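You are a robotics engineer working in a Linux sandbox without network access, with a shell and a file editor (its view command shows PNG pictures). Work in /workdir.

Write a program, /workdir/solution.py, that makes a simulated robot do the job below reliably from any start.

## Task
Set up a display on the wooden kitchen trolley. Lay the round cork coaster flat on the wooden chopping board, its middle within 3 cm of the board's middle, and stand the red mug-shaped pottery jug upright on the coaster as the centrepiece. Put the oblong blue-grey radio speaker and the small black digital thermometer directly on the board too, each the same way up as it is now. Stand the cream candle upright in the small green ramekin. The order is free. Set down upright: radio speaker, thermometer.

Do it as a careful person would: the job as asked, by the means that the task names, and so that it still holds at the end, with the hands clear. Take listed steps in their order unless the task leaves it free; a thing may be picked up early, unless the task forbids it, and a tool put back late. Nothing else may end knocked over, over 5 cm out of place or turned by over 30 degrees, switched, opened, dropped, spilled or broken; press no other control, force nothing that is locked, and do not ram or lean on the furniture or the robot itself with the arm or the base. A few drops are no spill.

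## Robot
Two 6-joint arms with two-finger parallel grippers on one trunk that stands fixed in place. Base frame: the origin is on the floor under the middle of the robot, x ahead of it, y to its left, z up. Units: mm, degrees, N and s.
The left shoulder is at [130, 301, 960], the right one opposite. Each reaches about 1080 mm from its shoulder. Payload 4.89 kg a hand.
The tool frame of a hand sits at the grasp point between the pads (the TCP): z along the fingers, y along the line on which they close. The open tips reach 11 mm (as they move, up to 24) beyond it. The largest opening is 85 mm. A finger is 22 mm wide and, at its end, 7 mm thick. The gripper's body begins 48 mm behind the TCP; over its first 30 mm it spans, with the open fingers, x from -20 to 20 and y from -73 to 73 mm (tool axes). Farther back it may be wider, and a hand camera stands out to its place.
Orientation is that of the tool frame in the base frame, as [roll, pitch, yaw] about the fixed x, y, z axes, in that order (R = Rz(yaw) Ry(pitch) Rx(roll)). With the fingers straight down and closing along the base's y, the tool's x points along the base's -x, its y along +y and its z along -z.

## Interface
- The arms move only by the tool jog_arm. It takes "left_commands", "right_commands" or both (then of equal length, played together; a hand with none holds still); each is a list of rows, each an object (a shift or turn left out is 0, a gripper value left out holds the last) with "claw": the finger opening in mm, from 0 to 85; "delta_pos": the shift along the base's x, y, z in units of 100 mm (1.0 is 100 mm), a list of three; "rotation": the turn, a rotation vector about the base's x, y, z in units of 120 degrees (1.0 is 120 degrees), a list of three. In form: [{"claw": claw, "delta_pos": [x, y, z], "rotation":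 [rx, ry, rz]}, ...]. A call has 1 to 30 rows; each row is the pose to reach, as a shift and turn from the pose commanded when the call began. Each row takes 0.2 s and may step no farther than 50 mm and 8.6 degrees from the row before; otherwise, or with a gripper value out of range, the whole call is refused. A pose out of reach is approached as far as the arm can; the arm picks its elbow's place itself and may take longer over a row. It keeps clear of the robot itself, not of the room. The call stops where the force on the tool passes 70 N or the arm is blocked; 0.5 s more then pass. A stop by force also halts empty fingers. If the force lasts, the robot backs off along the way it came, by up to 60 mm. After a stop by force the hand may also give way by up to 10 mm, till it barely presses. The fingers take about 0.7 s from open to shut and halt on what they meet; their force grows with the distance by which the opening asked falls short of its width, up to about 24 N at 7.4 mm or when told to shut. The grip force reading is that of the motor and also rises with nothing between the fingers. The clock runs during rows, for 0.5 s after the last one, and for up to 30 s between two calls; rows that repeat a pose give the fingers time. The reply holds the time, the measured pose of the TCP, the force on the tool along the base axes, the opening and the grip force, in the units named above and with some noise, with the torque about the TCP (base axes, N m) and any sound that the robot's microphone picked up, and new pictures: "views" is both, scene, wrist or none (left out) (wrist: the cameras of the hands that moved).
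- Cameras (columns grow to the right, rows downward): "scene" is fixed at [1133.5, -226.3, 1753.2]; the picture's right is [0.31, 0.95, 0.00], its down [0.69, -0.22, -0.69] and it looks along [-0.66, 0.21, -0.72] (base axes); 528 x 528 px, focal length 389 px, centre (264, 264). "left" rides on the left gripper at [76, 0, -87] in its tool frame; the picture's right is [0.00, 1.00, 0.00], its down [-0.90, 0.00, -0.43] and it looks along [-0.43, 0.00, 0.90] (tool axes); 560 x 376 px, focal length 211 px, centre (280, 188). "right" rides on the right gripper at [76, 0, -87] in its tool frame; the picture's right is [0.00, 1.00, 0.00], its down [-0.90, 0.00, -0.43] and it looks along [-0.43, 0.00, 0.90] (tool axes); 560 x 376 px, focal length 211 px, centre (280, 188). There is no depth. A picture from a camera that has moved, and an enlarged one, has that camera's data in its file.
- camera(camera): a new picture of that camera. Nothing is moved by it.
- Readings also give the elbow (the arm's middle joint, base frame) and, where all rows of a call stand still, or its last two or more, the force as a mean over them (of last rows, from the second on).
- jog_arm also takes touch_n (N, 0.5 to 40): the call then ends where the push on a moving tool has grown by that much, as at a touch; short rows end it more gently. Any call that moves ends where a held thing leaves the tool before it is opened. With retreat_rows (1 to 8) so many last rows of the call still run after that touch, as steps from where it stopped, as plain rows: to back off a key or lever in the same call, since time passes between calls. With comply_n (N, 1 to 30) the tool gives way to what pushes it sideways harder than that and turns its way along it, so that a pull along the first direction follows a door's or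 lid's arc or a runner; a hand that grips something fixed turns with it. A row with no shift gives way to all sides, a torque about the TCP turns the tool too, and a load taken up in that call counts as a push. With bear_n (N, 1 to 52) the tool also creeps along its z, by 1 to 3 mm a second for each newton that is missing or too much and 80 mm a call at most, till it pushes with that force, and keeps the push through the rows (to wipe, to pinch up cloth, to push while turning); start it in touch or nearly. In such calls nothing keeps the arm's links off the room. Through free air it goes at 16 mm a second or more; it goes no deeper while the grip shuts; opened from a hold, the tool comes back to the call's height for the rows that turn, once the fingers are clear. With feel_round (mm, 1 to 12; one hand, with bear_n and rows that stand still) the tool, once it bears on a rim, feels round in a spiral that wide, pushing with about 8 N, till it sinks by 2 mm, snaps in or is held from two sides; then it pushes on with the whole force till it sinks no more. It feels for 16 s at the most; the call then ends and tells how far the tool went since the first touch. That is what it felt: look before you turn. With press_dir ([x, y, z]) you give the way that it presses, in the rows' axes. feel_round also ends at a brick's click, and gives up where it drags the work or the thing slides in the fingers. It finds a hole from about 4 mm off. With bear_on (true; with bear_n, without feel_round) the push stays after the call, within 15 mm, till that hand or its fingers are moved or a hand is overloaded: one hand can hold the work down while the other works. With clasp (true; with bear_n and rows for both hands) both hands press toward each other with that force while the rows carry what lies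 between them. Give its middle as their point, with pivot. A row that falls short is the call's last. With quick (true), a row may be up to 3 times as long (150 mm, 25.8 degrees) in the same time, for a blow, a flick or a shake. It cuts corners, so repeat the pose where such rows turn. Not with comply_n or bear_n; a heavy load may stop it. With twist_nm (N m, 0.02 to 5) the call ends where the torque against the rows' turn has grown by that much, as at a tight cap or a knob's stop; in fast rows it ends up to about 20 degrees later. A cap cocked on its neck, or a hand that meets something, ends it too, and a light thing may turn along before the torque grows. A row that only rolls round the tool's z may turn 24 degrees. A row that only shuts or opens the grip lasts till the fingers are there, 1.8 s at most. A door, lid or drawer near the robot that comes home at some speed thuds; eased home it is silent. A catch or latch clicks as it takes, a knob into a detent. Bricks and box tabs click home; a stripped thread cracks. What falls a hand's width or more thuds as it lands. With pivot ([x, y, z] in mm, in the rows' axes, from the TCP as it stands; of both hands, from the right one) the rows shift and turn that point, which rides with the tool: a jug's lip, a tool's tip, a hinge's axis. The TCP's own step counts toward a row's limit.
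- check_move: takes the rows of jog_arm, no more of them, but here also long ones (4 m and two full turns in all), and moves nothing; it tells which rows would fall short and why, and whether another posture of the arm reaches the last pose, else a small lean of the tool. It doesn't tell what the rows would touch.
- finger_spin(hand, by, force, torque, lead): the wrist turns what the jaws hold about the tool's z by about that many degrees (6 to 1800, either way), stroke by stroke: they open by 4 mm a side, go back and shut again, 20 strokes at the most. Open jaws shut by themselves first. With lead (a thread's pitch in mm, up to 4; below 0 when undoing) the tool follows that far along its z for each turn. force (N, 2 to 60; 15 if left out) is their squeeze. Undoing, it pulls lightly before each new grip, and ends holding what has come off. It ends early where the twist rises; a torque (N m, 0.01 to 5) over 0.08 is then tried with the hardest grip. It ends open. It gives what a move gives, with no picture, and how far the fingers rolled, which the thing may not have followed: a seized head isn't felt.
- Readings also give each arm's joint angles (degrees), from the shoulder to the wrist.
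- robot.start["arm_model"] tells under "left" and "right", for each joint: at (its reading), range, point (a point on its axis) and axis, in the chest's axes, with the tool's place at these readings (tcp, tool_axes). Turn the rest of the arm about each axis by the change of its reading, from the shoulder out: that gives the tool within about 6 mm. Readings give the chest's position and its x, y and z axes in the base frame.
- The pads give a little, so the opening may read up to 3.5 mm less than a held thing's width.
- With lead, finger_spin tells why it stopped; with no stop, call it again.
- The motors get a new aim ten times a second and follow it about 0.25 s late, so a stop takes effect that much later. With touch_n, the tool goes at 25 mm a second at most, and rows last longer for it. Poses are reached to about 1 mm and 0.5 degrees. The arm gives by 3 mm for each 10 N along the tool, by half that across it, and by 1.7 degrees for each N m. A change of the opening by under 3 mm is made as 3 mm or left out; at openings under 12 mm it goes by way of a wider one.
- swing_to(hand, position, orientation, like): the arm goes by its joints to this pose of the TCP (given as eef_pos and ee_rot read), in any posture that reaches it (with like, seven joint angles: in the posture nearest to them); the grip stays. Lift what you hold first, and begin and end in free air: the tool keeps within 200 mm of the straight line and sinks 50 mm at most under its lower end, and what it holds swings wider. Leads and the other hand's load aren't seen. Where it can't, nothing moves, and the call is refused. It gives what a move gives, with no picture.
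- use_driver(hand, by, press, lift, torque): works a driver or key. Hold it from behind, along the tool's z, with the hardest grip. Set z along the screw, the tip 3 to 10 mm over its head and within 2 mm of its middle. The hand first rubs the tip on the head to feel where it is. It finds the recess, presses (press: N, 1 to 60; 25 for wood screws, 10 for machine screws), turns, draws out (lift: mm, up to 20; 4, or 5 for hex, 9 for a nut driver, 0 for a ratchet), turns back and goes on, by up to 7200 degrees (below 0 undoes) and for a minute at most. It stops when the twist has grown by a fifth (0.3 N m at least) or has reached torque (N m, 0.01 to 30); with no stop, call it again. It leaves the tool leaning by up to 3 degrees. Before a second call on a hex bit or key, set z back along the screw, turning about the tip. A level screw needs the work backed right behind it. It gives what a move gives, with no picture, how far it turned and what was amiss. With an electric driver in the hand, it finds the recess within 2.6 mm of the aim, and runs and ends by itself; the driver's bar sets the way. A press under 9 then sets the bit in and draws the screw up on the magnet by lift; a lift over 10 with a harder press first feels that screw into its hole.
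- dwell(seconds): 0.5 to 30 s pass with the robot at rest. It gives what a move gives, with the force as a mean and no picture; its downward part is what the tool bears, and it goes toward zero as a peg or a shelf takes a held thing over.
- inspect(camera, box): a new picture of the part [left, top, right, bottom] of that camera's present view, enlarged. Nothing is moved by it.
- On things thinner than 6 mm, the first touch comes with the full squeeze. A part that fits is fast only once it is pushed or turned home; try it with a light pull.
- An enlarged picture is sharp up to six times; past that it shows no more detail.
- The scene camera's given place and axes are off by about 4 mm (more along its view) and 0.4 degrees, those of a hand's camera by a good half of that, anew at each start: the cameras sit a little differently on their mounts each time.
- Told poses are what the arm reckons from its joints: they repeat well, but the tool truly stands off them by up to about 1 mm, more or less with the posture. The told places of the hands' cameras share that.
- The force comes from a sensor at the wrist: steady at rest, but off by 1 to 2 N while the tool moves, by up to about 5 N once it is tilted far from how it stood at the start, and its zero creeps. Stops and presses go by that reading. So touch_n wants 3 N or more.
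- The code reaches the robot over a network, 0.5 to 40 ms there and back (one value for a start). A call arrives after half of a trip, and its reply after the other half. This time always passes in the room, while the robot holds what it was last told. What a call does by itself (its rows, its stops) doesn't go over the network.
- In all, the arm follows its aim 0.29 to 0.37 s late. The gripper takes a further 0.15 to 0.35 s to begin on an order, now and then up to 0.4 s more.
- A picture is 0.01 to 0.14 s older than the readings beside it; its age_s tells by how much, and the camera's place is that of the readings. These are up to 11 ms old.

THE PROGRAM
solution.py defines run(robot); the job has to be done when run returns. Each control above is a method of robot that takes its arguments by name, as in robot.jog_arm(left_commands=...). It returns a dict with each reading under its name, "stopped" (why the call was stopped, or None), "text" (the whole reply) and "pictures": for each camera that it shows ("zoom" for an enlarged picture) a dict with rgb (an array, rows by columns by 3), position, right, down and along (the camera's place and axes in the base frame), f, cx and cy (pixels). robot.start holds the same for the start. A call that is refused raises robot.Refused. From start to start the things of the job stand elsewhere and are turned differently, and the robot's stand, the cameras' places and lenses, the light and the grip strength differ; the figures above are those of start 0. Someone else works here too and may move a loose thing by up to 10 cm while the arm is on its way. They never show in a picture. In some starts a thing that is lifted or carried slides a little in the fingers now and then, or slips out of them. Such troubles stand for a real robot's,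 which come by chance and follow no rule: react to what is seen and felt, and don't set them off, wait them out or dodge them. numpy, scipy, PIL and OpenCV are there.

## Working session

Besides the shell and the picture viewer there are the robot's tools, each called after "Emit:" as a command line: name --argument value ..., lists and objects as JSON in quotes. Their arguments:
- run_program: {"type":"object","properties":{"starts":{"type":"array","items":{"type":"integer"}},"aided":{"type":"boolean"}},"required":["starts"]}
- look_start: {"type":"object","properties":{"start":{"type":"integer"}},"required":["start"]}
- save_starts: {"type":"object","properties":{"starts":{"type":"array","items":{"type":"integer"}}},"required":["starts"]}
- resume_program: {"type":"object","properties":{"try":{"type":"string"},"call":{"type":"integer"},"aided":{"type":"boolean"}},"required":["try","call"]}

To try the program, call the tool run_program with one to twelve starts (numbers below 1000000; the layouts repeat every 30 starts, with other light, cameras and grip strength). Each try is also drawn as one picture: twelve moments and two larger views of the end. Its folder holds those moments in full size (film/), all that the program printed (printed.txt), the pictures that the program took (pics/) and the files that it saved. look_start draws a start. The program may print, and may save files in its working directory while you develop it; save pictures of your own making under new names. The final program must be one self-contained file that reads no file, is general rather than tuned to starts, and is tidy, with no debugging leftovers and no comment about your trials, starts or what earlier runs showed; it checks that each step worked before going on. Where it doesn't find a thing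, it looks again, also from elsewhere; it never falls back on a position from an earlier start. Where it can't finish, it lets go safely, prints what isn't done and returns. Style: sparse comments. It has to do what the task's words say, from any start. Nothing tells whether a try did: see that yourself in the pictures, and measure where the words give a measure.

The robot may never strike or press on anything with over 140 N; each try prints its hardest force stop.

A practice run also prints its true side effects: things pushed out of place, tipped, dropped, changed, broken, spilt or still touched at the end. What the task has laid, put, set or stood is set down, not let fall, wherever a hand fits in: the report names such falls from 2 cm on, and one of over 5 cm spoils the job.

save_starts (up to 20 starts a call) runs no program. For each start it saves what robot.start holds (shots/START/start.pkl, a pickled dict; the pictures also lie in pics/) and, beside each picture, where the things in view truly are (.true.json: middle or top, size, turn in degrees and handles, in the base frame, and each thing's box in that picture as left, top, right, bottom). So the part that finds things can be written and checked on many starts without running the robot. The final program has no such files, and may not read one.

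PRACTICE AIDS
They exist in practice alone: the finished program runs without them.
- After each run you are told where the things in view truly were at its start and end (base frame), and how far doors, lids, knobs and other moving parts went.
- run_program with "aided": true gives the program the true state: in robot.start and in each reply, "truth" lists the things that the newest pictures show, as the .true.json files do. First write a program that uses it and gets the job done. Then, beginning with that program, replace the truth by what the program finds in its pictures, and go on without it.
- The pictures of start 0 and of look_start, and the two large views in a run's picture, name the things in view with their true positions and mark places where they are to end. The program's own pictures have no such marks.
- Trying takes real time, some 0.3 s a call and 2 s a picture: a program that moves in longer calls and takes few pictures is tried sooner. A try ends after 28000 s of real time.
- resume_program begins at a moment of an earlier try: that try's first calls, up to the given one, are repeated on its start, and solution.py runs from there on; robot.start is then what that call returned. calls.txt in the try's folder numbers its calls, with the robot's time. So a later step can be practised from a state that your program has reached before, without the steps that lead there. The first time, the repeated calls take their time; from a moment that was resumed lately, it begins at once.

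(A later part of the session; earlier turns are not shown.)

```bash
cd /workdir && ls . src tools runs && wc -l src/*.py && cat src/a_head.py src/b_things.py
```

```text
.:
__pycache__
out
pics
runs
shots
solution.py
src
start0
tools

runs:
003_start6
004_start6
005_start6
006_start6
007_start15
008_start31
008_start32
008_start33
008_start34
008_start39
008_start43
008_start46
008_start49
008_start52
008_start54
008_start55
008_start56
009_start0
009_start2
010_start2
011_start1
011_start10
011_start11
011_start12
011_start2
011_start3
011_start4
011_start5
011_start6
011_start7
011_start8
011_start9
012_start8

src:
a_head.py
b_things.py
c_vision.py
d_motion.py
e_plan.py
f_job.py

tools:
base.py
data.py
dev.py
e1.py
e2.py
e3.py
e4.py
e5.py
e6.py
mk.sh
off.py
pio.py
sheet.py
sum.py
t1.py
t2.py
t3.py
t4.py
tile.py
x1.py
x2.py
   68 src/a_head.py
  128 src/b_things.py
  382 src/c_vision.py
   93 src/d_motion.py
  161 src/e_plan.py
  299 src/f_job.py
 1131 total
"""Set up a display on the kitchen trolley: coaster, jug, speaker and thermometer on the board, candle in the ramekin.

The left hand looks, drags and carries from above. The coaster is wider than the jaws, so it is dragged over the
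trolley's front edge, where the right hand takes it by its faces. Units: mm, degrees, N.
"""
from dataclasses import dataclass, field, replace

import cv2
import numpy as np
from scipy.optimize import least_squares
from scipy.spatial.transform import Rotation

UP = np.array([0.0, 0.0, 1.0])
TOP = 900.0
GROOVE_INSET = 20.0
RAMEKIN_FLOOR = 6.0
WOOD = np.array([215.0, 188.0, 145.0]) / 255
CELL = 2.0
GRID = np.stack(np.meshgrid(np.arange(160, 1000, CELL), np.arange(-100, 720, CELL), indexing="ij"), -1)
FLOOR = np.dstack([GRID, np.zeros(GRID.shape[:2])])
EVERYWHERE = np.ones(GRID.shape[:2], bool)

ORDER = ("candle", "coaster", "thermometer", "speaker", "jug")
BASES = {"jug": "coaster", "candle": "ramekin"}
FAR_REACHES, NEAR_REACHES = (12, 9, 6, 4, 2.5, 2.5), (5, 4, 2.5, 2.5)
FOUND, SURE = 0.3, 0.42

CRUISE = 1075.0
HEADROOM = 16.0
STRIDE = 40.0
PARK = np.array([450.0, -400.0, 1200.0])
SURVEY_HEIGHT = 1300.0
STATIONS = (((400, 305, 180), (680, 305, 180)), ((570, 200, 90), (570, 430, 270)),
            ((380, 130, 135), (420, 470, 225), (660, 130, 135), (660, 450, 225)))
WIDE, CLOSE, NEAR = (120, 0, 440, 215), (130, 60, 430, 262), (50, 35, 510, 344)
DRAG_GAP = 20.0
PINCH_AZIMUTH, PINCH_DEPTH = 68.0, 22.0


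def heading(angle):
    return np.array([np.cos(np.radians(angle)), np.sin(np.radians(angle)), 0.0])


def bearing(v):
    return float(np.degrees(np.arctan2(v[1], v[0])))


def at_height(point, z):
    return np.array([point[0], point[1], z], float)


def wrap(angle, period=360.0):
    return (angle + period / 2) % period - period / 2


def turn(axis, angle):
    return Rotation.from_rotvec(np.asarray(axis, float) * angle, degrees=True).as_matrix()


def ring(radius, z, n=36):
    a = np.linspace(0, 2 * np.pi, n, endpoint=False)
    return np.c_[radius * np.cos(a), radius * np.sin(a), np.full(n, float(z))]


def ramp(x, zero, one):
    return np.clip((x - zero) / (one - zero), 0, 1)


# ---------------------------------------------------------------- things

@dataclass(frozen=True)
class Shape:
    """A rounded box, an upright cylinder ("disc") or a cylinder lying along its own x ("roll")."""
    kind: str
    size: tuple
    rounding: float = 0.0

    def points(self):
        x, y, z = self.size
        if self.kind == "disc":
            return np.vstack([ring(x / 2 - self.rounding, 0), ring(x / 2, z)])
        if self.kind == "roll":
            return np.vstack([ring(y / 2, end * x / 2)[:, [2, 0, 1]] for end in (-1, 1)]) + UP * z / 2
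        r = self.rounding
        ball = np.vstack([ring(np.cos(a), np.sin(a), 16) for a in np.radians(np.arange(-90, 91, 22.5))])
        core = np.array([[i, j, k] for i in (-1, 1) for j in (-1, 1) for k in (-1, 1)]) * (np.array(self.size) / 2 - r)
        return np.vstack([c + r * ball[(ball * c >= -1e-6).all(1)] for c in core]) + UP * z / 2


SHAPES = {
    "trolley": Shape("box", (555, 490, 0.1)),
    "board": Shape("box", (400, 274, 18), 2),
    "coaster": Shape("disc", (100, 100, 5)),
    "jug": Shape("disc", (69, 69, 100), 2),
    "candle": Shape("disc", (50, 50, 100)),
    "ramekin": Shape("disc", (85, 85, 44), 4),
    "speaker": Shape("box", (170, 55, 62), 18),
    "thermometer": Shape("box", (56, 22, 55), 3),
    "tin": Shape("disc", (84, 84, 146)),
    "onion": Shape("disc", (62, 62, 62)),
}
POINTS = {}
HANDLE = np.array([[r, 0, z] for r, z in ((44, 90), (52, 90), (60, 90), (68, 86), (70, 72), (70, 58), (68, 44),
                                          (60, 34), (50, 32))], float)


@dataclass
class Thing:
    name: str
    shape: Shape
    foot: np.ndarray
    yaw: float = 0.0
    score: float = 0.0
    lean: np.ndarray = field(default_factory=lambda: np.eye(3))

    @property
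    def axes(self):
        return self.lean @ turn(UP, self.yaw)

    @property
    def tilt(self):
        return float(np.degrees(np.arccos(np.clip(self.lean[2, 2], -1, 1))))

    @property
    def top(self):
        return self.foot[2] + self.shape.size[2]

    @property
    def upright(self):
        return self.shape == SHAPES[self.name]

    def world(self, local):
        return np.asarray(local, float) @ self.axes.T + self.foot

    def local(self, points):
        return (points - self.foot) @ self.axes

    def points(self):
        if self.shape not in POINTS:
            POINTS[self.shape] = self.shape.points()
        return self.world(POINTS[self.shape])

    def outside(self, points):
        """Signed distance of points from the footprint, seen from above."""
        p = self.local(points)[..., :2]
        half = np.array(self.shape.size[:2]) / 2
        if self.shape.kind == "disc":
            return np.linalg.norm(p, axis=-1) - half[0]
        q = np.abs(p) - half
        return np.linalg.norm(np.maximum(q, 0), axis=-1) + np.minimum(q.max(-1), 0)

    def distance(self, points):
        """Signed distance of points from the column under the thing's top."""
        side, above = self.outside(points), points[..., 2] - self.top
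        return np.hypot(np.maximum(side, 0), np.maximum(above, 0)) + np.minimum(np.maximum(side, above), 0)

    def parts(self):
        if self.name != "jug" or not self.upright:
            return [self]
        return [self, Thing("handle", Shape("box", (46, 12, 96)), self.world([53, 0, 0]), self.yaw)]

    def shifted(self, step):
        return replace(self, foot=self.foot + [step[0], step[1], 0], yaw=self.yaw + step[2] * (self.shape.kind != "disc"))

    def posed(self, foot, axes):
        lean = Rotation.align_vectors([axes[:, 2]], [UP])[0].as_matrix()
        return replace(self, foot=foot, yaw=bearing(lean.T @ axes[:, 0]), lean=lean)


SHOULDER = Thing("shoulder", Shape("disc", (130, 130, 135)), np.array([130.0, 301.0, TOP]))


def apart(a, b):
    return float(np.linalg.norm(np.asarray(a)[:2] - np.asarray(b)[:2]))


def tip_reach(gap):
    """How far the fingertips stand beyond the TCP at this opening."""
    return float(np.sqrt(57.5 ** 2 - (gap / 2 - 5.6) ** 2)) - 33.0


def hand_boxes(gap):
    """The hand as boxes (low corner, high corner) in the tool frame."""
    g, t = gap / 2, tip_reach(gap)
    finger = [((-11, g, t - 7), (11, g + 8, t)), ((-11, g, t - 38), (11, g + 14, t - 7)),
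              ((-16, g, t - 54), (16, g + 30, t - 36)), ((-20, 10, -95), (20, 62 + gap / 8, t - 62))]
    mirrored = [((a[0], -b[1], a[2]), (b[0], -a[1], b[2])) for a, b in finger]
    body = [((-38, -40, -150), (38, 40, -62)), ((-58, -17, -108), (-36, 17, -58)), ((60, -22, -112), (94, 22, -76))]
    return finger + mirrored + body


def box_points(low, high, step):
    axes = [np.linspace(a, b, max(2, int(np.ceil((b - a) / step)) + 1)) for a, b in zip(low, high)]
    return np.stack(np.meshgrid(*axes), -1).reshape(-1, 3)
```

```bash
cd /workdir && cat src/c_vision.py
```

```text
# ---------------------------------------------------------------- vision

class View:
    """A picture from the left hand, balanced on the wood's colour. mount is the camera's error, shared by all views."""

    def __init__(self, picture, tcp, tool, gap, mount):
        self.mount = mount
        self.origin = np.array(picture["position"], float)
        self.axes = np.column_stack([picture[k] for k in ("right", "down", "along")])
        self.f, self.centre = picture["f"], np.array([picture["cx"], picture["cy"]]) - 0.5
        rgb = picture["rgb"].astype(np.float32) / 255
        h, s, v = cv2.split(cv2.cvtColor(cv2.blur(rgb, (3, 3)), cv2.COLOR_RGB2HSV))
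        wood = (h > 18) & (h < 58) & (s > 0.12) & (s < 0.55) & (v > 0.5)
        if wood.mean() > 0.03:
            rgb = rgb * (WOOD / np.median(rgb[wood], axis=0)).astype(np.float32)
        self.rgb = cv2.GaussianBlur(rgb, (0, 0), 0.7)
        self.hsv = cv2.split(cv2.cvtColor(self.rgb, cv2.COLOR_RGB2HSV))
        self.colours = {}
        self.clear = np.ones(rgb.shape[:2], np.float32)
        for low, high in hand_boxes(gap)[:8]:
            corners = box_points(np.array(low) - 3, np.array(high) + 3, 1e3)
            corners[:, 2] = np.maximum(corners[:, 2], -60)
            cv2.fillConvexPoly(self.clear, cv2.convexHull(self.project(tcp + corners @ tool.T).astype(np.int32)), 0)

    @property
    def eye(self):
        return self.origin + self.axes @ self.mount[:3]

    def project(self, points):
        p = (points - self.eye) @ (self.axes @ Rotation.from_rotvec(self.mount[3:], degrees=True).as_matrix())
        return self.f * p[..., :2] / np.maximum(p[..., 2:], 1.0) + self.centre

    def sample(self, image, pixels):
        u = np.atleast_2d(pixels).astype(np.float32)
        values = cv2.remap(image, u.reshape(len(u), -1, 2), None, cv2.INTER_LINEAR)
        return values.reshape(u.shape[:-1] + image.shape[2:])

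    def plan(self, image, z):
        """The image laid onto the level plane at z, and where that plane is in view."""
        u = self.project(FLOOR + UP * z)
        return self.sample(image, u), self.sample(self.clear, u) > 0.99

    def sees(self, points, others=()):
        seen = self.sample(self.clear, self.project(points)) > 0.99
        for other in others:
            rise = np.linspace(0.1, 1, 8)[:, None] * np.maximum(other.top - points[:, 2], 0)
            rays = (self.eye - points) / (self.eye[2] - points[:, 2:])
            inside = other.outside(points + rise[..., None] * rays).min(0) < 3
            seen &= ~(inside & (points[:, 2] < other.top - 1))
        return seen

    def colour(self, name):
        """How much each pixel looks like the named thing, from 0 to 1."""
        if name not in self.colours:
            h, s, v = self.hsv

            def hue(middle, full, none):
                return ramp(np.abs(wrap(h - middle)), none, full)

            rules = {
                "jug": lambda: hue(4, 12, 18) * ramp(s, 0.35, 0.5) * ramp(v, 0.02, 0.05),
                "ramekin": lambda: hue(120, 45, 62) * ramp(s, 0.1, 0.17) * ramp(v, 0.04, 0.08),
                "speaker": lambda: (np.maximum(hue(200, 35, 65), ramp(s, 0.14, 0.08)) * ramp(s, 0.4, 0.3)
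                                    * ramp(v, 0.22, 0.36) * ramp(v, 0.75, 0.65)),
                "thermometer": lambda: ramp(v, 0.44, 0.36) * ramp(s * v, 0.1, 0.06),
                "candle": lambda: ramp(s, 0.28, 0.17) * ramp(v, 0.55, 0.7),
                "coaster": lambda: hue(35, 6, 12) * ramp(s, 0.3, 0.4) * ramp(s, 0.68, 0.58) * ramp(v, 0.4, 0.55),
                "tin": lambda: hue(300, 35, 45) * ramp(s, 0.25, 0.4) * ramp(v, 0.1, 0.2),
                "onion": lambda: hue(30, 7, 11) * ramp(s, 0.52, 0.6) * ramp(v, 0.5, 0.65),
                "wood": lambda: hue(37, 15, 25) * ramp(s, 0.08, 0.16) * ramp(v, 0.4, 0.55),
            }
            self.colours[name] = rules.get(name, rules["wood"])().astype(np.float32)
        return self.colours[name]


def mosaic(views, make):
    """The mean over the views of a plan image, where make(view) gives the image and its valid cells."""
    total, count = 0.0, 0.0
    for view in views:
        image, valid = make(view)
        total, count = total + image * valid, count + valid
    return total / np.maximum(count, 1), count > 0


def edge_field(view, z):
    """Edges on the plane at z as complex numbers: strength up to 1, at twice the angle of their normal."""
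    image, valid = view.plan(view.rgb, z)
    gx, gy = (cv2.Sobel(image, cv2.CV_32F, *d, scale=0.125) for d in ((0, 1), (1, 0)))
    field = (gx * gx - gy * gy).sum(2) + 2j * (gx * gy).sum(2)
    return field / (np.abs(field) + 0.03 ** 2), cv2.erode(valid.astype(np.uint8), np.ones((5, 5))) > 0


def correlate(image, kernel):
    return cv2.filter2D(image.astype(np.float32), -1, kernel.astype(np.float32), borderType=cv2.BORDER_CONSTANT)


def footprint(shape, yaw):
    """Signed distance from a footprint on a patch of the grid around it."""
    n = int((np.hypot(*shape.size[:2]) / 2 + 16) / CELL)
    axis = np.arange(-n, n + 1) * CELL
    points = np.stack(np.meshgrid(axis, axis, [0.0], indexing="ij"), -1)[:, :, 0]
    return Thing("", shape, np.zeros(3), yaw).outside(points)


def outline_votes(field, distance, inset=0.0):
    gx, gy = np.gradient(distance)
    weight = np.exp(-0.5 * ((distance + inset) / 2.0) ** 2)
    kernel = weight * np.exp(2j * np.arctan2(gy, gx)) / weight.sum()
    return correlate(field.real, kernel.real) + correlate(field.imag, kernel.imag)


def region_votes(image, distance):
    inside, around = (distance < -2) & (distance > -30), (distance > 3) & (distance < 14)
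    return correlate(image, inside / inside.sum() - 0.7 * around / around.sum())


def levels(name, shape):
    """At which shares of its height a thing shows its colour; glazed walls mirror the wood."""
    if shape.kind == "roll":
        return (0.5,)
    return {"tin": (0.85,), "onion": (0.5,), "speaker": (0.5, 0.8), "thermometer": (0.1, 0.5, 0.95),
            "candle": (0.6, 1.0)}.get(name, (1.0,))


def candidates(views, name, shape, z, allowed, count, unknown=False):
    """The likeliest places and turns of a thing with its foot at z; cells marked unknown count for nothing."""
    height = shape.size[2]
    field = np.where(unknown, 0, mosaic(views, lambda v: edge_field(v, z + height - shape.rounding))[0])

    def solid(view):
        images, valid = zip(*(view.plan(view.colour(name), z + height * k) for k in levels(name, shape)))
        return np.min(images, axis=0), np.all(valid, axis=0)

    filled = np.where(unknown, 0.8, mosaic(views, solid)[0])
    yaws = {"trolley": np.arange(-10, 11, 2), "board": np.arange(-44, 45, 2)}.get(name, np.arange(0, 180, 10))
    if shape.kind == "disc":
        yaws = [0.0]
    votes = []
    for yaw in yaws:
        distance = footprint(shape, yaw)
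        vote = region_votes(filled, distance)
        if shape == SHAPES[name] and name not in ("tin", "onion"):
            weight = {"board": 0.3, "coaster": 0.3, "candle": 0.5}.get(name, 1.5)
            vote = vote * weight + outline_votes(field, distance)
        if name == "board":
            vote += outline_votes(field, distance, GROOVE_INSET)
        votes.append(vote)
    best, which = np.where(allowed, np.max(votes, axis=0), -1), np.argmax(votes, axis=0)
    found = []
    for _ in range(count):
        cell = np.unravel_index(np.argmax(best), best.shape)
        if best[cell] > 0.08:
            found.append(Thing(name, shape, np.r_[GRID[cell], z], float(yaws[which[cell]]), float(best[cell])))
        best[np.linalg.norm(GRID - GRID[cell], axis=-1) < 20] = -1
    return found


def trace(view, corners):
    """Even points along a closed convex outline, with their outward normals in the picture."""
    u = view.project(corners)
    order = cv2.convexHull(u.astype(np.float32), returnPoints=False).ravel()
    order = np.r_[order, order[0]]
    steps = np.diff(u[order], axis=0)
    run = np.r_[0, np.cumsum(np.linalg.norm(steps, axis=1))]
    at = (np.arange(120) + 0.5) * run[-1] / 120
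    points = np.column_stack([np.interp(at, run, corners[order, k]) for k in range(3)])
    along = steps[np.searchsorted(run, at) - 1]
    return points, along[:, ::-1] * [1, -1] / np.linalg.norm(along, axis=1, keepdims=True)


def match_outline(view, thing, reach, others):
    """Outline points of the thing with the picture's edges within reach (mm) of them: points, normals, pixels, weights."""
    if thing.name == "board":
        corner = np.array(thing.shape.size) * [0.5, 0.5, 1] - [GROOVE_INSET, GROOVE_INSET, 0]
        points, normals = trace(view, thing.world(corner * [[1, 1, 1], [1, -1, 1], [-1, -1, 1], [-1, 1, 1]]))
    else:
        points, normals = trace(view, thing.points())
    seen = view.sees(points, others)
    points, normals = points[seen], normals[seen]
    if not len(points):
        return points, normals, normals, np.zeros(0)
    start = view.project(points)
    span = max(2.0, reach * view.f / np.linalg.norm(thing.foot + UP * thing.shape.size[2] - view.eye))
    offsets = np.arange(-span - 2, span + 2.01, 0.25)
    line = start[:, None] + offsets[:, None] * normals[:, None]
    across = (normals[:, ::-1] * [1, -1])[:, None]
    profile = np.mean([view.sample(view.rgb, line + k * across) for k in (-2, 0, 2)], axis=0)
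    if thing.name == "board":
        grey = profile.mean(2)
        strength = np.maximum(np.minimum(grey[:, :-16], grey[:, 16:]) - grey[:, 8:-8], 0) * 2
    else:
        strength = np.linalg.norm(profile[:, 12:-4] - profile[:, 4:-12], axis=2)
        colour = view.sample(view.colour(thing.name), line)
        strength *= 0.5 + 0.3 * colour[:, :-16] + 0.2 * (colour[:, :-16] - colour[:, 16:])
    offsets = offsets[8:-8]
    best = np.argmax(strength * np.exp(-0.5 * (offsets / span) ** 2), axis=1)
    weights = ramp(strength[np.arange(len(best)), best], 0.008, 0.04)
    return points, normals, start + offsets[best, None] * normals, weights


def misses(view, match, points):
    """By how many mm the points lie off their matched edges."""
    _, normals, pixels, _ = match
    return ((view.project(points) - pixels) * normals).sum(1) * np.linalg.norm(points - view.eye, axis=1) / view.f


def fit(views, thing, others=(), reaches=FAR_REACHES, calibrate=False, motion=Thing.shifted):
    """Move a thing till its outline lies on the pictures' edges; its score is the share of the outline that does."""
    mount = views[0].mount
    for reach in reaches:
        matches = [match_outline(view, thing, reach, others) for view in views]
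        weights = np.concatenate([m[3] for m in matches])
        if len(weights) < 40:
            return replace(thing, score=0.0)
        local = [thing.local(m[0]) for m in matches]

        def errors(x):
            if calibrate:
                mount[:] = x[3:]
            moved = motion(thing, x[:3])
            return np.concatenate([misses(v, m, moved.world(p)) for v, m, p in zip(views, matches, local)])

        def cost(x):
            e = errors(x)
            soft = e * np.sqrt(weights / (1 + (e / (0.35 * reach)) ** 2) ** 0.75)
            return np.r_[soft, x[:3] * 0.1, x[3:] / np.array([1, 1, 1, 0.12, 0.12, 0.12])[:len(x) - 3]]

        x = least_squares(cost, np.r_[0.0, 0.0, 0.0, mount if calibrate else []], max_nfev=12).x
        score = float(np.mean(weights * ramp(np.abs(errors(x)), 2.5, 1.2)))
        thing = replace(motion(thing, x[:3]), score=score)
    return thing


def colour_share(views, thing, others):
    """How well the thing's colour fills its outline, less half of how well it fills a band around it."""
    inner, outer = [], []
    middle = thing.world(UP * thing.shape.size[2] * 0.7)
    core = thing.world(ring(0.35, levels(thing.name, thing.shape)[0], 120) * thing.shape.size)
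    for view in views:
        points, normals = trace(view, thing.points())
        image = view.colour(thing.name)
        body = np.vstack([middle + k * (points - middle) for k in (0.3, 0.85)] + [core])
        inner += list(view.sample(image, view.project(body))[view.sees(body, others)])
        band = view.project(points) + normals * 7 * view.f / np.linalg.norm(middle - view.eye)
        outer += list(view.sample(image, band)[view.sees(points, others)])
    return np.mean(inner) - 0.5 * np.mean(outer) if len(outer) >= 40 and inner else 0.0


def handle_bearing(views, jug):
    votes = 0.3 * ramp(np.abs(wrap(3.0 * np.arange(120) - jug.yaw)), 10, 0)
    for view in views:
        hull = cv2.convexHull(view.project(jug.points()).astype(np.float32))
        image = view.colour("jug") - 0.4
        image = cv2.fillConvexPoly(image * view.clear, hull.astype(np.int32), 0)
        image = cv2.polylines(image, [hull.astype(np.int32)], True, 0, 5)
        u = view.project(np.array([replace(jug, yaw=3.0 * k).world(HANDLE) for k in range(120)]))
        votes += view.sample(image, u).sum(1)
    return 3.0 * float(np.argmax(votes + np.roll(votes, 1) + np.roll(votes, -1)))


class Scene:
    """What is known of the trolley and the things on it."""

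    def __init__(self):
        self.things = {}

    def __getitem__(self, name):
        return self.things[name]

    def others(self, *names):
        return [part for name, thing in self.things.items() if name not in names + ("trolley",) for part in thing.parts()]

    def support(self, name, place):
        """The height at which the named thing rests at this place."""
        base = BASES.get(name)
        if base in self.things and apart(self[base].foot, place) < 28:
            return self[base].foot[2] + (RAMEKIN_FLOOR if base == "ramekin" else self[base].shape.size[2])
        return self["board"].top if self["board"].outside(np.r_[place[:2], 0]) < 0 else TOP

    def judge_board(self, views, guess, reaches):
        """The groove places the board; its outer edge has to agree."""
        others = self.others("board")
        board = fit(views, guess, others, reaches)
        return replace(board, score=(board.score + fit(views, replace(board, name="edge"), others, (3, 3)).score) / 2)

    def find_board(self, views):
        known = self.things.get("board")
        fits = [self.judge_board(views, known, NEAR_REACHES)] if known else []
        if not known or fits[0].score < 0.88 * known.score:
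            for guess in candidates(views, "board", SHAPES["board"], TOP, EVERYWHERE, 3):
                fits.append(self.judge_board(views, guess, FAR_REACHES))
            for best in sorted(fits, key=lambda board: -board.score)[:1]:
                for step in GROOVE_INSET * np.array([[1, 0, 0], [-1, 0, 0], [0, 1, 0], [0, -1, 0]]):
                    fits.append(self.judge_board(views, replace(best, foot=best.world(step)), FAR_REACHES))
        best = max(fits, key=lambda board: board.score, default=None)
        if best is None or best.score < 0.4:
            return False
        self.things["board"] = best if known else replace(fit(views, best, (), NEAR_REACHES, calibrate=True), score=best.score)
        return True

    def find_trolley(self, views):
        guesses = candidates(views, "trolley", SHAPES["trolley"], TOP, EVERYWHERE, 2, self["board"].outside(FLOOR) < 10)
        best = max((fit(views, guess, self.others()) for guess in guesses), key=lambda thing: thing.score, default=None)
        if best is None or best.score < 0.3:
            return False
        self.things["trolley"] = best
        return True

    def find_clutter(self, views):
        for name in ("tin", "onion"):
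            for thing in candidates(views, name, SHAPES[name], TOP, self.free_cells(name), 1):
                if thing.score > 0.2:
                    self.things[name] = thing

    def free_cells(self, name):
        free = (self["trolley"].outside(FLOOR) < 0) | (self["board"].outside(FLOOR) < 0)
        shared = {"jug": ("coaster",), "coaster": ("jug",), "candle": ("ramekin",), "ramekin": ("candle",)}
        for other in self.others(name, "board", "onion", *shared.get(name, ())):
            free &= other.outside(FLOOR) > 4
        return free

    def judge(self, views, guess, reaches=FAR_REACHES):
        others = self.others(guess.name)
        thing = fit(views, guess, others, reaches)
        z = self.support(thing.name, thing.foot)
        if abs(z - thing.foot[2]) > 1:
            thing = fit(views, replace(thing, foot=at_height(thing.foot, z)), others)
        borne = min(self[base].outside(thing.foot) for base in ("trolley", "board")) < 2
        covered = any(BASES.get(other.name) == thing.name and apart(other.foot, thing.foot) < 28 for other in others)
        return replace(thing, score=thing.score * max(colour_share(views, thing, others), 0.7 * covered) * borne)

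    def search(self, views, name):
        """Matches for the named thing anywhere in these views."""
        free, on_board = self.free_cells(name), self["board"].outside(FLOOR) < 0
        guesses = [self[name]] if name in self.things else []
        guesses += candidates(views, name, SHAPES[name], TOP, free & ~on_board, 3)
        guesses += candidates(views, name, SHAPES[name], self["board"].top, free & on_board, 2)
        return [self.judge(views, guess) for guess in guesses]

    def locate(self, views, name, least):
        """Update the named thing from these views; tells whether it was found."""
        matches = [self.judge(views, self[name], NEAR_REACHES)] if name in self.things else []
        if not matches or matches[0].score < 0.5:
            matches += [match for match in self.search(views, name) if not matches or match.score > matches[0].score + 0.1]
        thing = max(matches, key=lambda match: match.score, default=None)
        if thing is None or thing.score < least:
            return False
        if name == "jug" and thing.upright:
            thing.yaw = handle_bearing(views, thing)
        self.things[name] = thing
        return True

    def update(self, views):
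        """Find everything anew; tells whether nothing is missing."""
        if not self.find_board(views) or not ("trolley" in self.things or self.find_trolley(views)):
            return False
        names = ("jug", "ramekin", "speaker", "candle", "thermometer", "coaster")
        for name in names:
            if not self.locate(views, name, FOUND):
                self.things.pop(name, None)
        self.find_clutter(views)
        return all(name in self.things for name in names)


def find_in_hand(view, expected, tcp, tool):
    """Where a held thing is now: it may have slid between the pads, and swung about the line on which they close."""
    def slid(thing, step):
        spin = turn(tool[:, 1], step[2])
        return replace(thing, foot=tcp + spin @ (thing.foot - tcp) + tool[:, [0, 2]] @ step[:2], lean=spin @ thing.lean)

    def judge(guess, reaches):
        thing = fit([view], guess, (), reaches, motion=slid)
        return replace(thing, score=thing.score * max(colour_share([view], thing, ()), 0))

    best = judge(expected, NEAR_REACHES)
    if best.score < 0.55:
        guesses = [slid(slid(expected, np.array([0, down, 0])), np.array([along, 0, swing]))
                   for down in range(0, 49, 8) for swing in range(-48, 49, 8) for along in (-10, 0, 10)]
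        guesses.sort(key=lambda guess: -colour_share([view], guess, ()))
        best = max([best] + [judge(guess, FAR_REACHES[1:]) for guess in guesses[:6]], key=lambda thing: thing.score)
    return best
```

```bash
cd /workdir && cat src/d_motion.py src/e_plan.py
```

```text
# ---------------------------------------------------------------- motion

class Trouble(Exception):
    """A step did not go as planned."""


def downward(azimuth):
    """Fingers down, with the camera's side toward the azimuth."""
    x = heading(azimuth)
    return np.column_stack([x, np.cross(-UP, x), -UP])


def sideways(azimuth, tilt):
    """Fingers toward the azimuth, one above the other, pointing down by the tilt."""
    x = heading(azimuth + 90)
    z = turn(x, tilt) @ heading(azimuth)
    return np.column_stack([x, np.cross(z, x), z])


def spin_between(first, second):
    return Rotation.from_matrix(second @ first.T).as_rotvec(degrees=True)


def row(origin, pose):
    return {"delta_pos": ((pose[0] - origin[0]) / 100).tolist(), "rotation": (spin_between(origin[1], pose[1]) / 120).tolist()}


class Arm:
    """Poses are pairs of the TCP's place and the tool's axes."""

    def __init__(self, robot, name):
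        self.robot, self.name, self.reply = robot, name, robot.start

    @property
    def tcp(self):
        return np.array(self.reply[f"{self.name}_eef_pos"], float)

    @property
    def tool(self):
        return Rotation.from_euler("xyz", self.reply[f"{self.name}_ee_rot"], degrees=True).as_matrix()

    @property
    def gap(self):
        return float(self.reply[f"{self.name}_finger_gap"])

    @property
    def azimuth(self):
        return bearing(self.tool[:, 0]) % 360

    def jog(self, rows, **options):
        """Play rows; tells whether they were stopped."""
        self.reply = self.robot.jog_arm(**{f"{self.name}_commands": rows}, **options)
        return bool(self.reply["stopped"])

    def follow(self, poses, step=45.0, **options):
        path = [(self.tcp, self.tool)]
        for tcp, tool in poses:
            start, frame = path[-1]
            spin = spin_between(frame, tool)
            n = int(max(np.linalg.norm(tcp - start) / step, np.linalg.norm(spin) / min(step / 3, 8))) + 1
            path += [(start + (tcp - start) * k / n, turn(spin, k / n) @ frame) for k in range(1, n + 1)]
        for first in range(0, len(path) - 1, 20):
            origin, *ahead = path[first:first + 21]
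            if self.jog([row(origin, pose) for pose in ahead + ahead[-1:] * 2], **options):
                return True
        return False

    def move(self, *poses, step=45.0, slack=2.5):
        tcp, tool = poses[-1]
        for way in (poses, poses[-1:]):
            if self.follow(way, step):
                raise Trouble(f"the {self.name} arm was stopped: {self.reply['stopped']}")
            if np.linalg.norm(self.tcp - tcp) < slack and np.linalg.norm(spin_between(self.tool, tool)) < slack:
                return
        raise Trouble(f"the {self.name} arm fell short of its aim")

    def shift(self, by, step=25.0):
        self.move((self.tcp + by, self.tool), step=step)

    def probe(self, tcp, tool=None, force=4.0):
        """Move slowly toward a place; tells whether something was touched on the way."""
        return self.follow([(tcp, self.tool if tool is None else tool)], 20.0, touch_n=force)

    def set_claw(self, opening):
        self.jog([{"claw": float(opening)}] * 3)

    def fly(self, tcp, azimuth, slack=2.5):
        """Go to a pose with the fingers down, passing above all that stands on the trolley."""
        start, end = (at_height(p, max(p[2], CRUISE)) for p in (self.tcp, tcp))
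        self.move((start, self.tool), ((start + end) / 2, downward((self.azimuth + azimuth) / 2)),
                  (end, downward(azimuth)), (tcp, downward(azimuth)), slack=slack)


# ---------------------------------------------------------------- planning

@dataclass(frozen=True)
class Grip:
    """A hold from above: the hand's turn against the thing's own, and the TCP's height over its foot."""
    turn: float
    width: float
    height: float
    opening: float

    def pose(self, thing):
        return thing.foot + UP * self.height, (thing.yaw + self.turn) % 360


GRIPS = {
    "candle": [Grip(a, 50, z, 72) for a in range(0, 360, 15) for z in (66, 84)],
    "jug": [Grip(a, 69, z, 85) for a in (45, 135, 225, 315) for z in (62, 82)],
    "speaker": [Grip(a, 55, z, gap) for a in (0, 180) for z in (30, 42) for gap in (78, 68)],
    "thermometer": [Grip(a, width, z, width + spare) for a, width in ((0, 22), (90, 56), (180, 22), (270, 56))
                    for z in (33, 46) for spare in (24, 14)],
}


class Load:
    """A thing in the hand, kept as its foot and axes in the tool frame."""

    def __init__(self, thing, grip, tcp, tool):
        self.thing, self.grip = thing, grip
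        self.foot, self.axes = tool.T @ (thing.foot - tcp), tool.T @ thing.axes

    def at(self, tcp, tool):
        return self.thing.posed(tcp + tool @ self.foot, tool @ self.axes)

    def hand_pose(self, thing):
        tool = thing.axes @ self.axes.T
        return thing.foot - tool @ self.foot, tool

    @property
    def overlap(self):
        """How far the thing still reaches in between the fingers."""
        return tip_reach(self.grip.width) - (self.foot + self.axes[:, 2] * self.thing.shape.size[2])[2]


def hand_points(gap, step=14):
    return np.vstack([box_points(low, high, step) for low, high in hand_boxes(gap)])


def clearance(points, obstacles):
    return min(float(obstacle.distance(points).min()) for obstacle in obstacles)


def underside(thing):
    def sole(part):
        half = np.array(part.shape.size) * [0.5, 0.5, 0]
        return part.world(np.vstack([ring(half[0] * k, 0, 24) for k in (0.5, 1)]) if part.shape.kind == "disc"
                          else box_points(-half, half, 12))

    return np.vstack([sole(part) for part in thing.parts()])


def hold_merit(thing, grip, obstacles):
    """How roomy, deep and easy on the wrist a hold is, or None where it cannot be had."""
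    tcp, azimuth = grip.pose(thing)
    if abs(azimuth - 180) > 120:
        return None
    room = clearance(tcp + hand_points(grip.opening) @ downward(azimuth).T, obstacles)
    if room < 1:
        return None
    return min(room, 12) + 0.3 * min(grip.opening - grip.width, 20) - 0.02 * abs(azimuth - 180) - 0.2 * grip.height


def goals(scene, name):
    """The poses in which the named thing may end, each with how well it suits the display."""
    thing, board = scene[name], scene["board"]
    if name in BASES:
        places = [(scene[BASES[name]].foot, thing.yaw + angle, 0) for angle in range(0, 360, 15)]
    else:
        board = replace(board, yaw=wrap(board.yaw, 180))
        liked = np.array([-140, 0] if name == "speaker" else [145, -70])
        places = [(board.world([x, y, 0]), board.yaw + angle, -0.05 * apart([x, y], liked))
                  for x in (-148, -138, 138, 148) for y in ((0,) if name == "speaker" else (-70, 0, 70)) for angle in (90, 270)]
    return [(replace(thing, foot=at_height(place, scene.support(name, place)), yaw=yaw), worth) for place, yaw, worth in places]


def resting_places(scene, thing):
    """Level places close by where a held thing can wait."""
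    places = []
    for step in box_points([-150, -150, 0], [150, 150, 0], 25):
        board = scene["board"]
        rest = replace(thing, foot=at_height(thing.foot + step, TOP), lean=np.eye(3))
        edge = board.outside(underside(rest))
        if edge.max() < -3:
            rest = replace(rest, foot=at_height(rest.foot, board.top))
        if edge.max() < -3 or (edge.min() > 12 and scene["trolley"].outside(underside(rest)).max() < -3):
            places.append((rest, -0.2 * np.linalg.norm(step) - 0.2 * max(130 - apart(rest.foot, board.foot), 0)))
    return places


def best_place(scene, thing, grip, places):
    """The merit and the pose of the best of these places for a thing held by this grip."""
    obstacles, rated = scene.others(thing.name) + [SHOULDER], []
    for place, worth in places:
        room = clearance(underside(place), [other for other in obstacles if other.name != "board"
                                            and not (other.name == BASES.get(thing.name) and apart(other.foot, place.foot) < 1)])
        merit = hold_merit(place, grip, obstacles) if room > 8 else None
        if merit is not None:
            swing = abs(grip.pose(place)[1] - grip.pose(thing)[1])
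            rated.append((merit + worth + 0.3 * min(room, 35) - 0.03 * swing, place))
    return max(rated, key=lambda pair: pair[0], default=(None, None))


def choose_grip(scene, name):
    """The best grip and goal for the named thing."""
    thing, rated = scene[name], []
    merits = [(hold_merit(thing, grip, scene.others(name) + [SHOULDER]), grip) for grip in GRIPS[name]]
    for merit, grip in sorted((pair for pair in merits if pair[0] is not None), key=lambda pair: -pair[0])[:8]:
        worth, goal = best_place(scene, thing, grip, goals(scene, name))
        if goal:
            rated.append((merit + 0.5 * worth, grip, goal))
    if not rated:
        raise Trouble(f"no room to take and place the {name}")
    return max(rated, key=lambda option: option[0])[1:]


def route(scene, name, cloud, start, end, swing):
    """A low way over the trolley, in short strides, for a cloud of points that rides with a point and turns by swing.

    Gives the point's places, each with the turn made by then."""
    trolley, obstacles = scene["trolley"], scene.others(name) + [SHOULDER]
    half = np.array(trolley.shape.size) * [0.5, 0.5, 0] - [60, 60, 0]
    lowest = TOP + HEADROOM - cloud[:, 2].min()

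    def height(way):
        swept = np.vstack([at_height(p, 0) + cloud @ turn(UP, p[2]).T for p in way])
        z = lowest
        for obstacle in obstacles:
            near = obstacle.outside(swept) < (3 if obstacle is SHOULDER else 10)
            if near.any():
                z = max(z, obstacle.top + HEADROOM - swept[near, 2].min())
        return z

    first, last = at_height(start, 0), at_height(end, swing)
    vias = sorted(trolley.world(box_points(-half, half, 55)), key=lambda via: apart(start, via) + apart(via, end))
    best, least = None, np.inf
    for via in [(start + end) / 2, *vias]:
        length = apart(start, via) + apart(via, end)
        if length > min(least, apart(start, end) + 250):
            break
        for share in (0.5, 0, 1) if abs(swing) > 20 else (0.5,):
            stops = [first]
            for corner in (at_height(via, swing * share), last):
                strides = np.ceil(max(apart(stops[-1], corner) / STRIDE, abs(corner[2] - stops[-1][2]) / 25, 1))
                stops += list(np.linspace(stops[-1], corner, int(strides) + 1)[1:])
            needs = [height(np.linspace(a, b, 4)) for a, b in zip(stops, stops[1:])]
            heights = np.maximum(needs + needs[-1:], needs[:1] + needs)
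            cost = length + 3 * np.maximum(heights - lowest - SHAPES["board"].size[2], 0).sum()
            if cost < least:
                best, least = [(at_height(stop, z), stop[2]) for stop, z in zip(stops, heights)], cost
    return best
```

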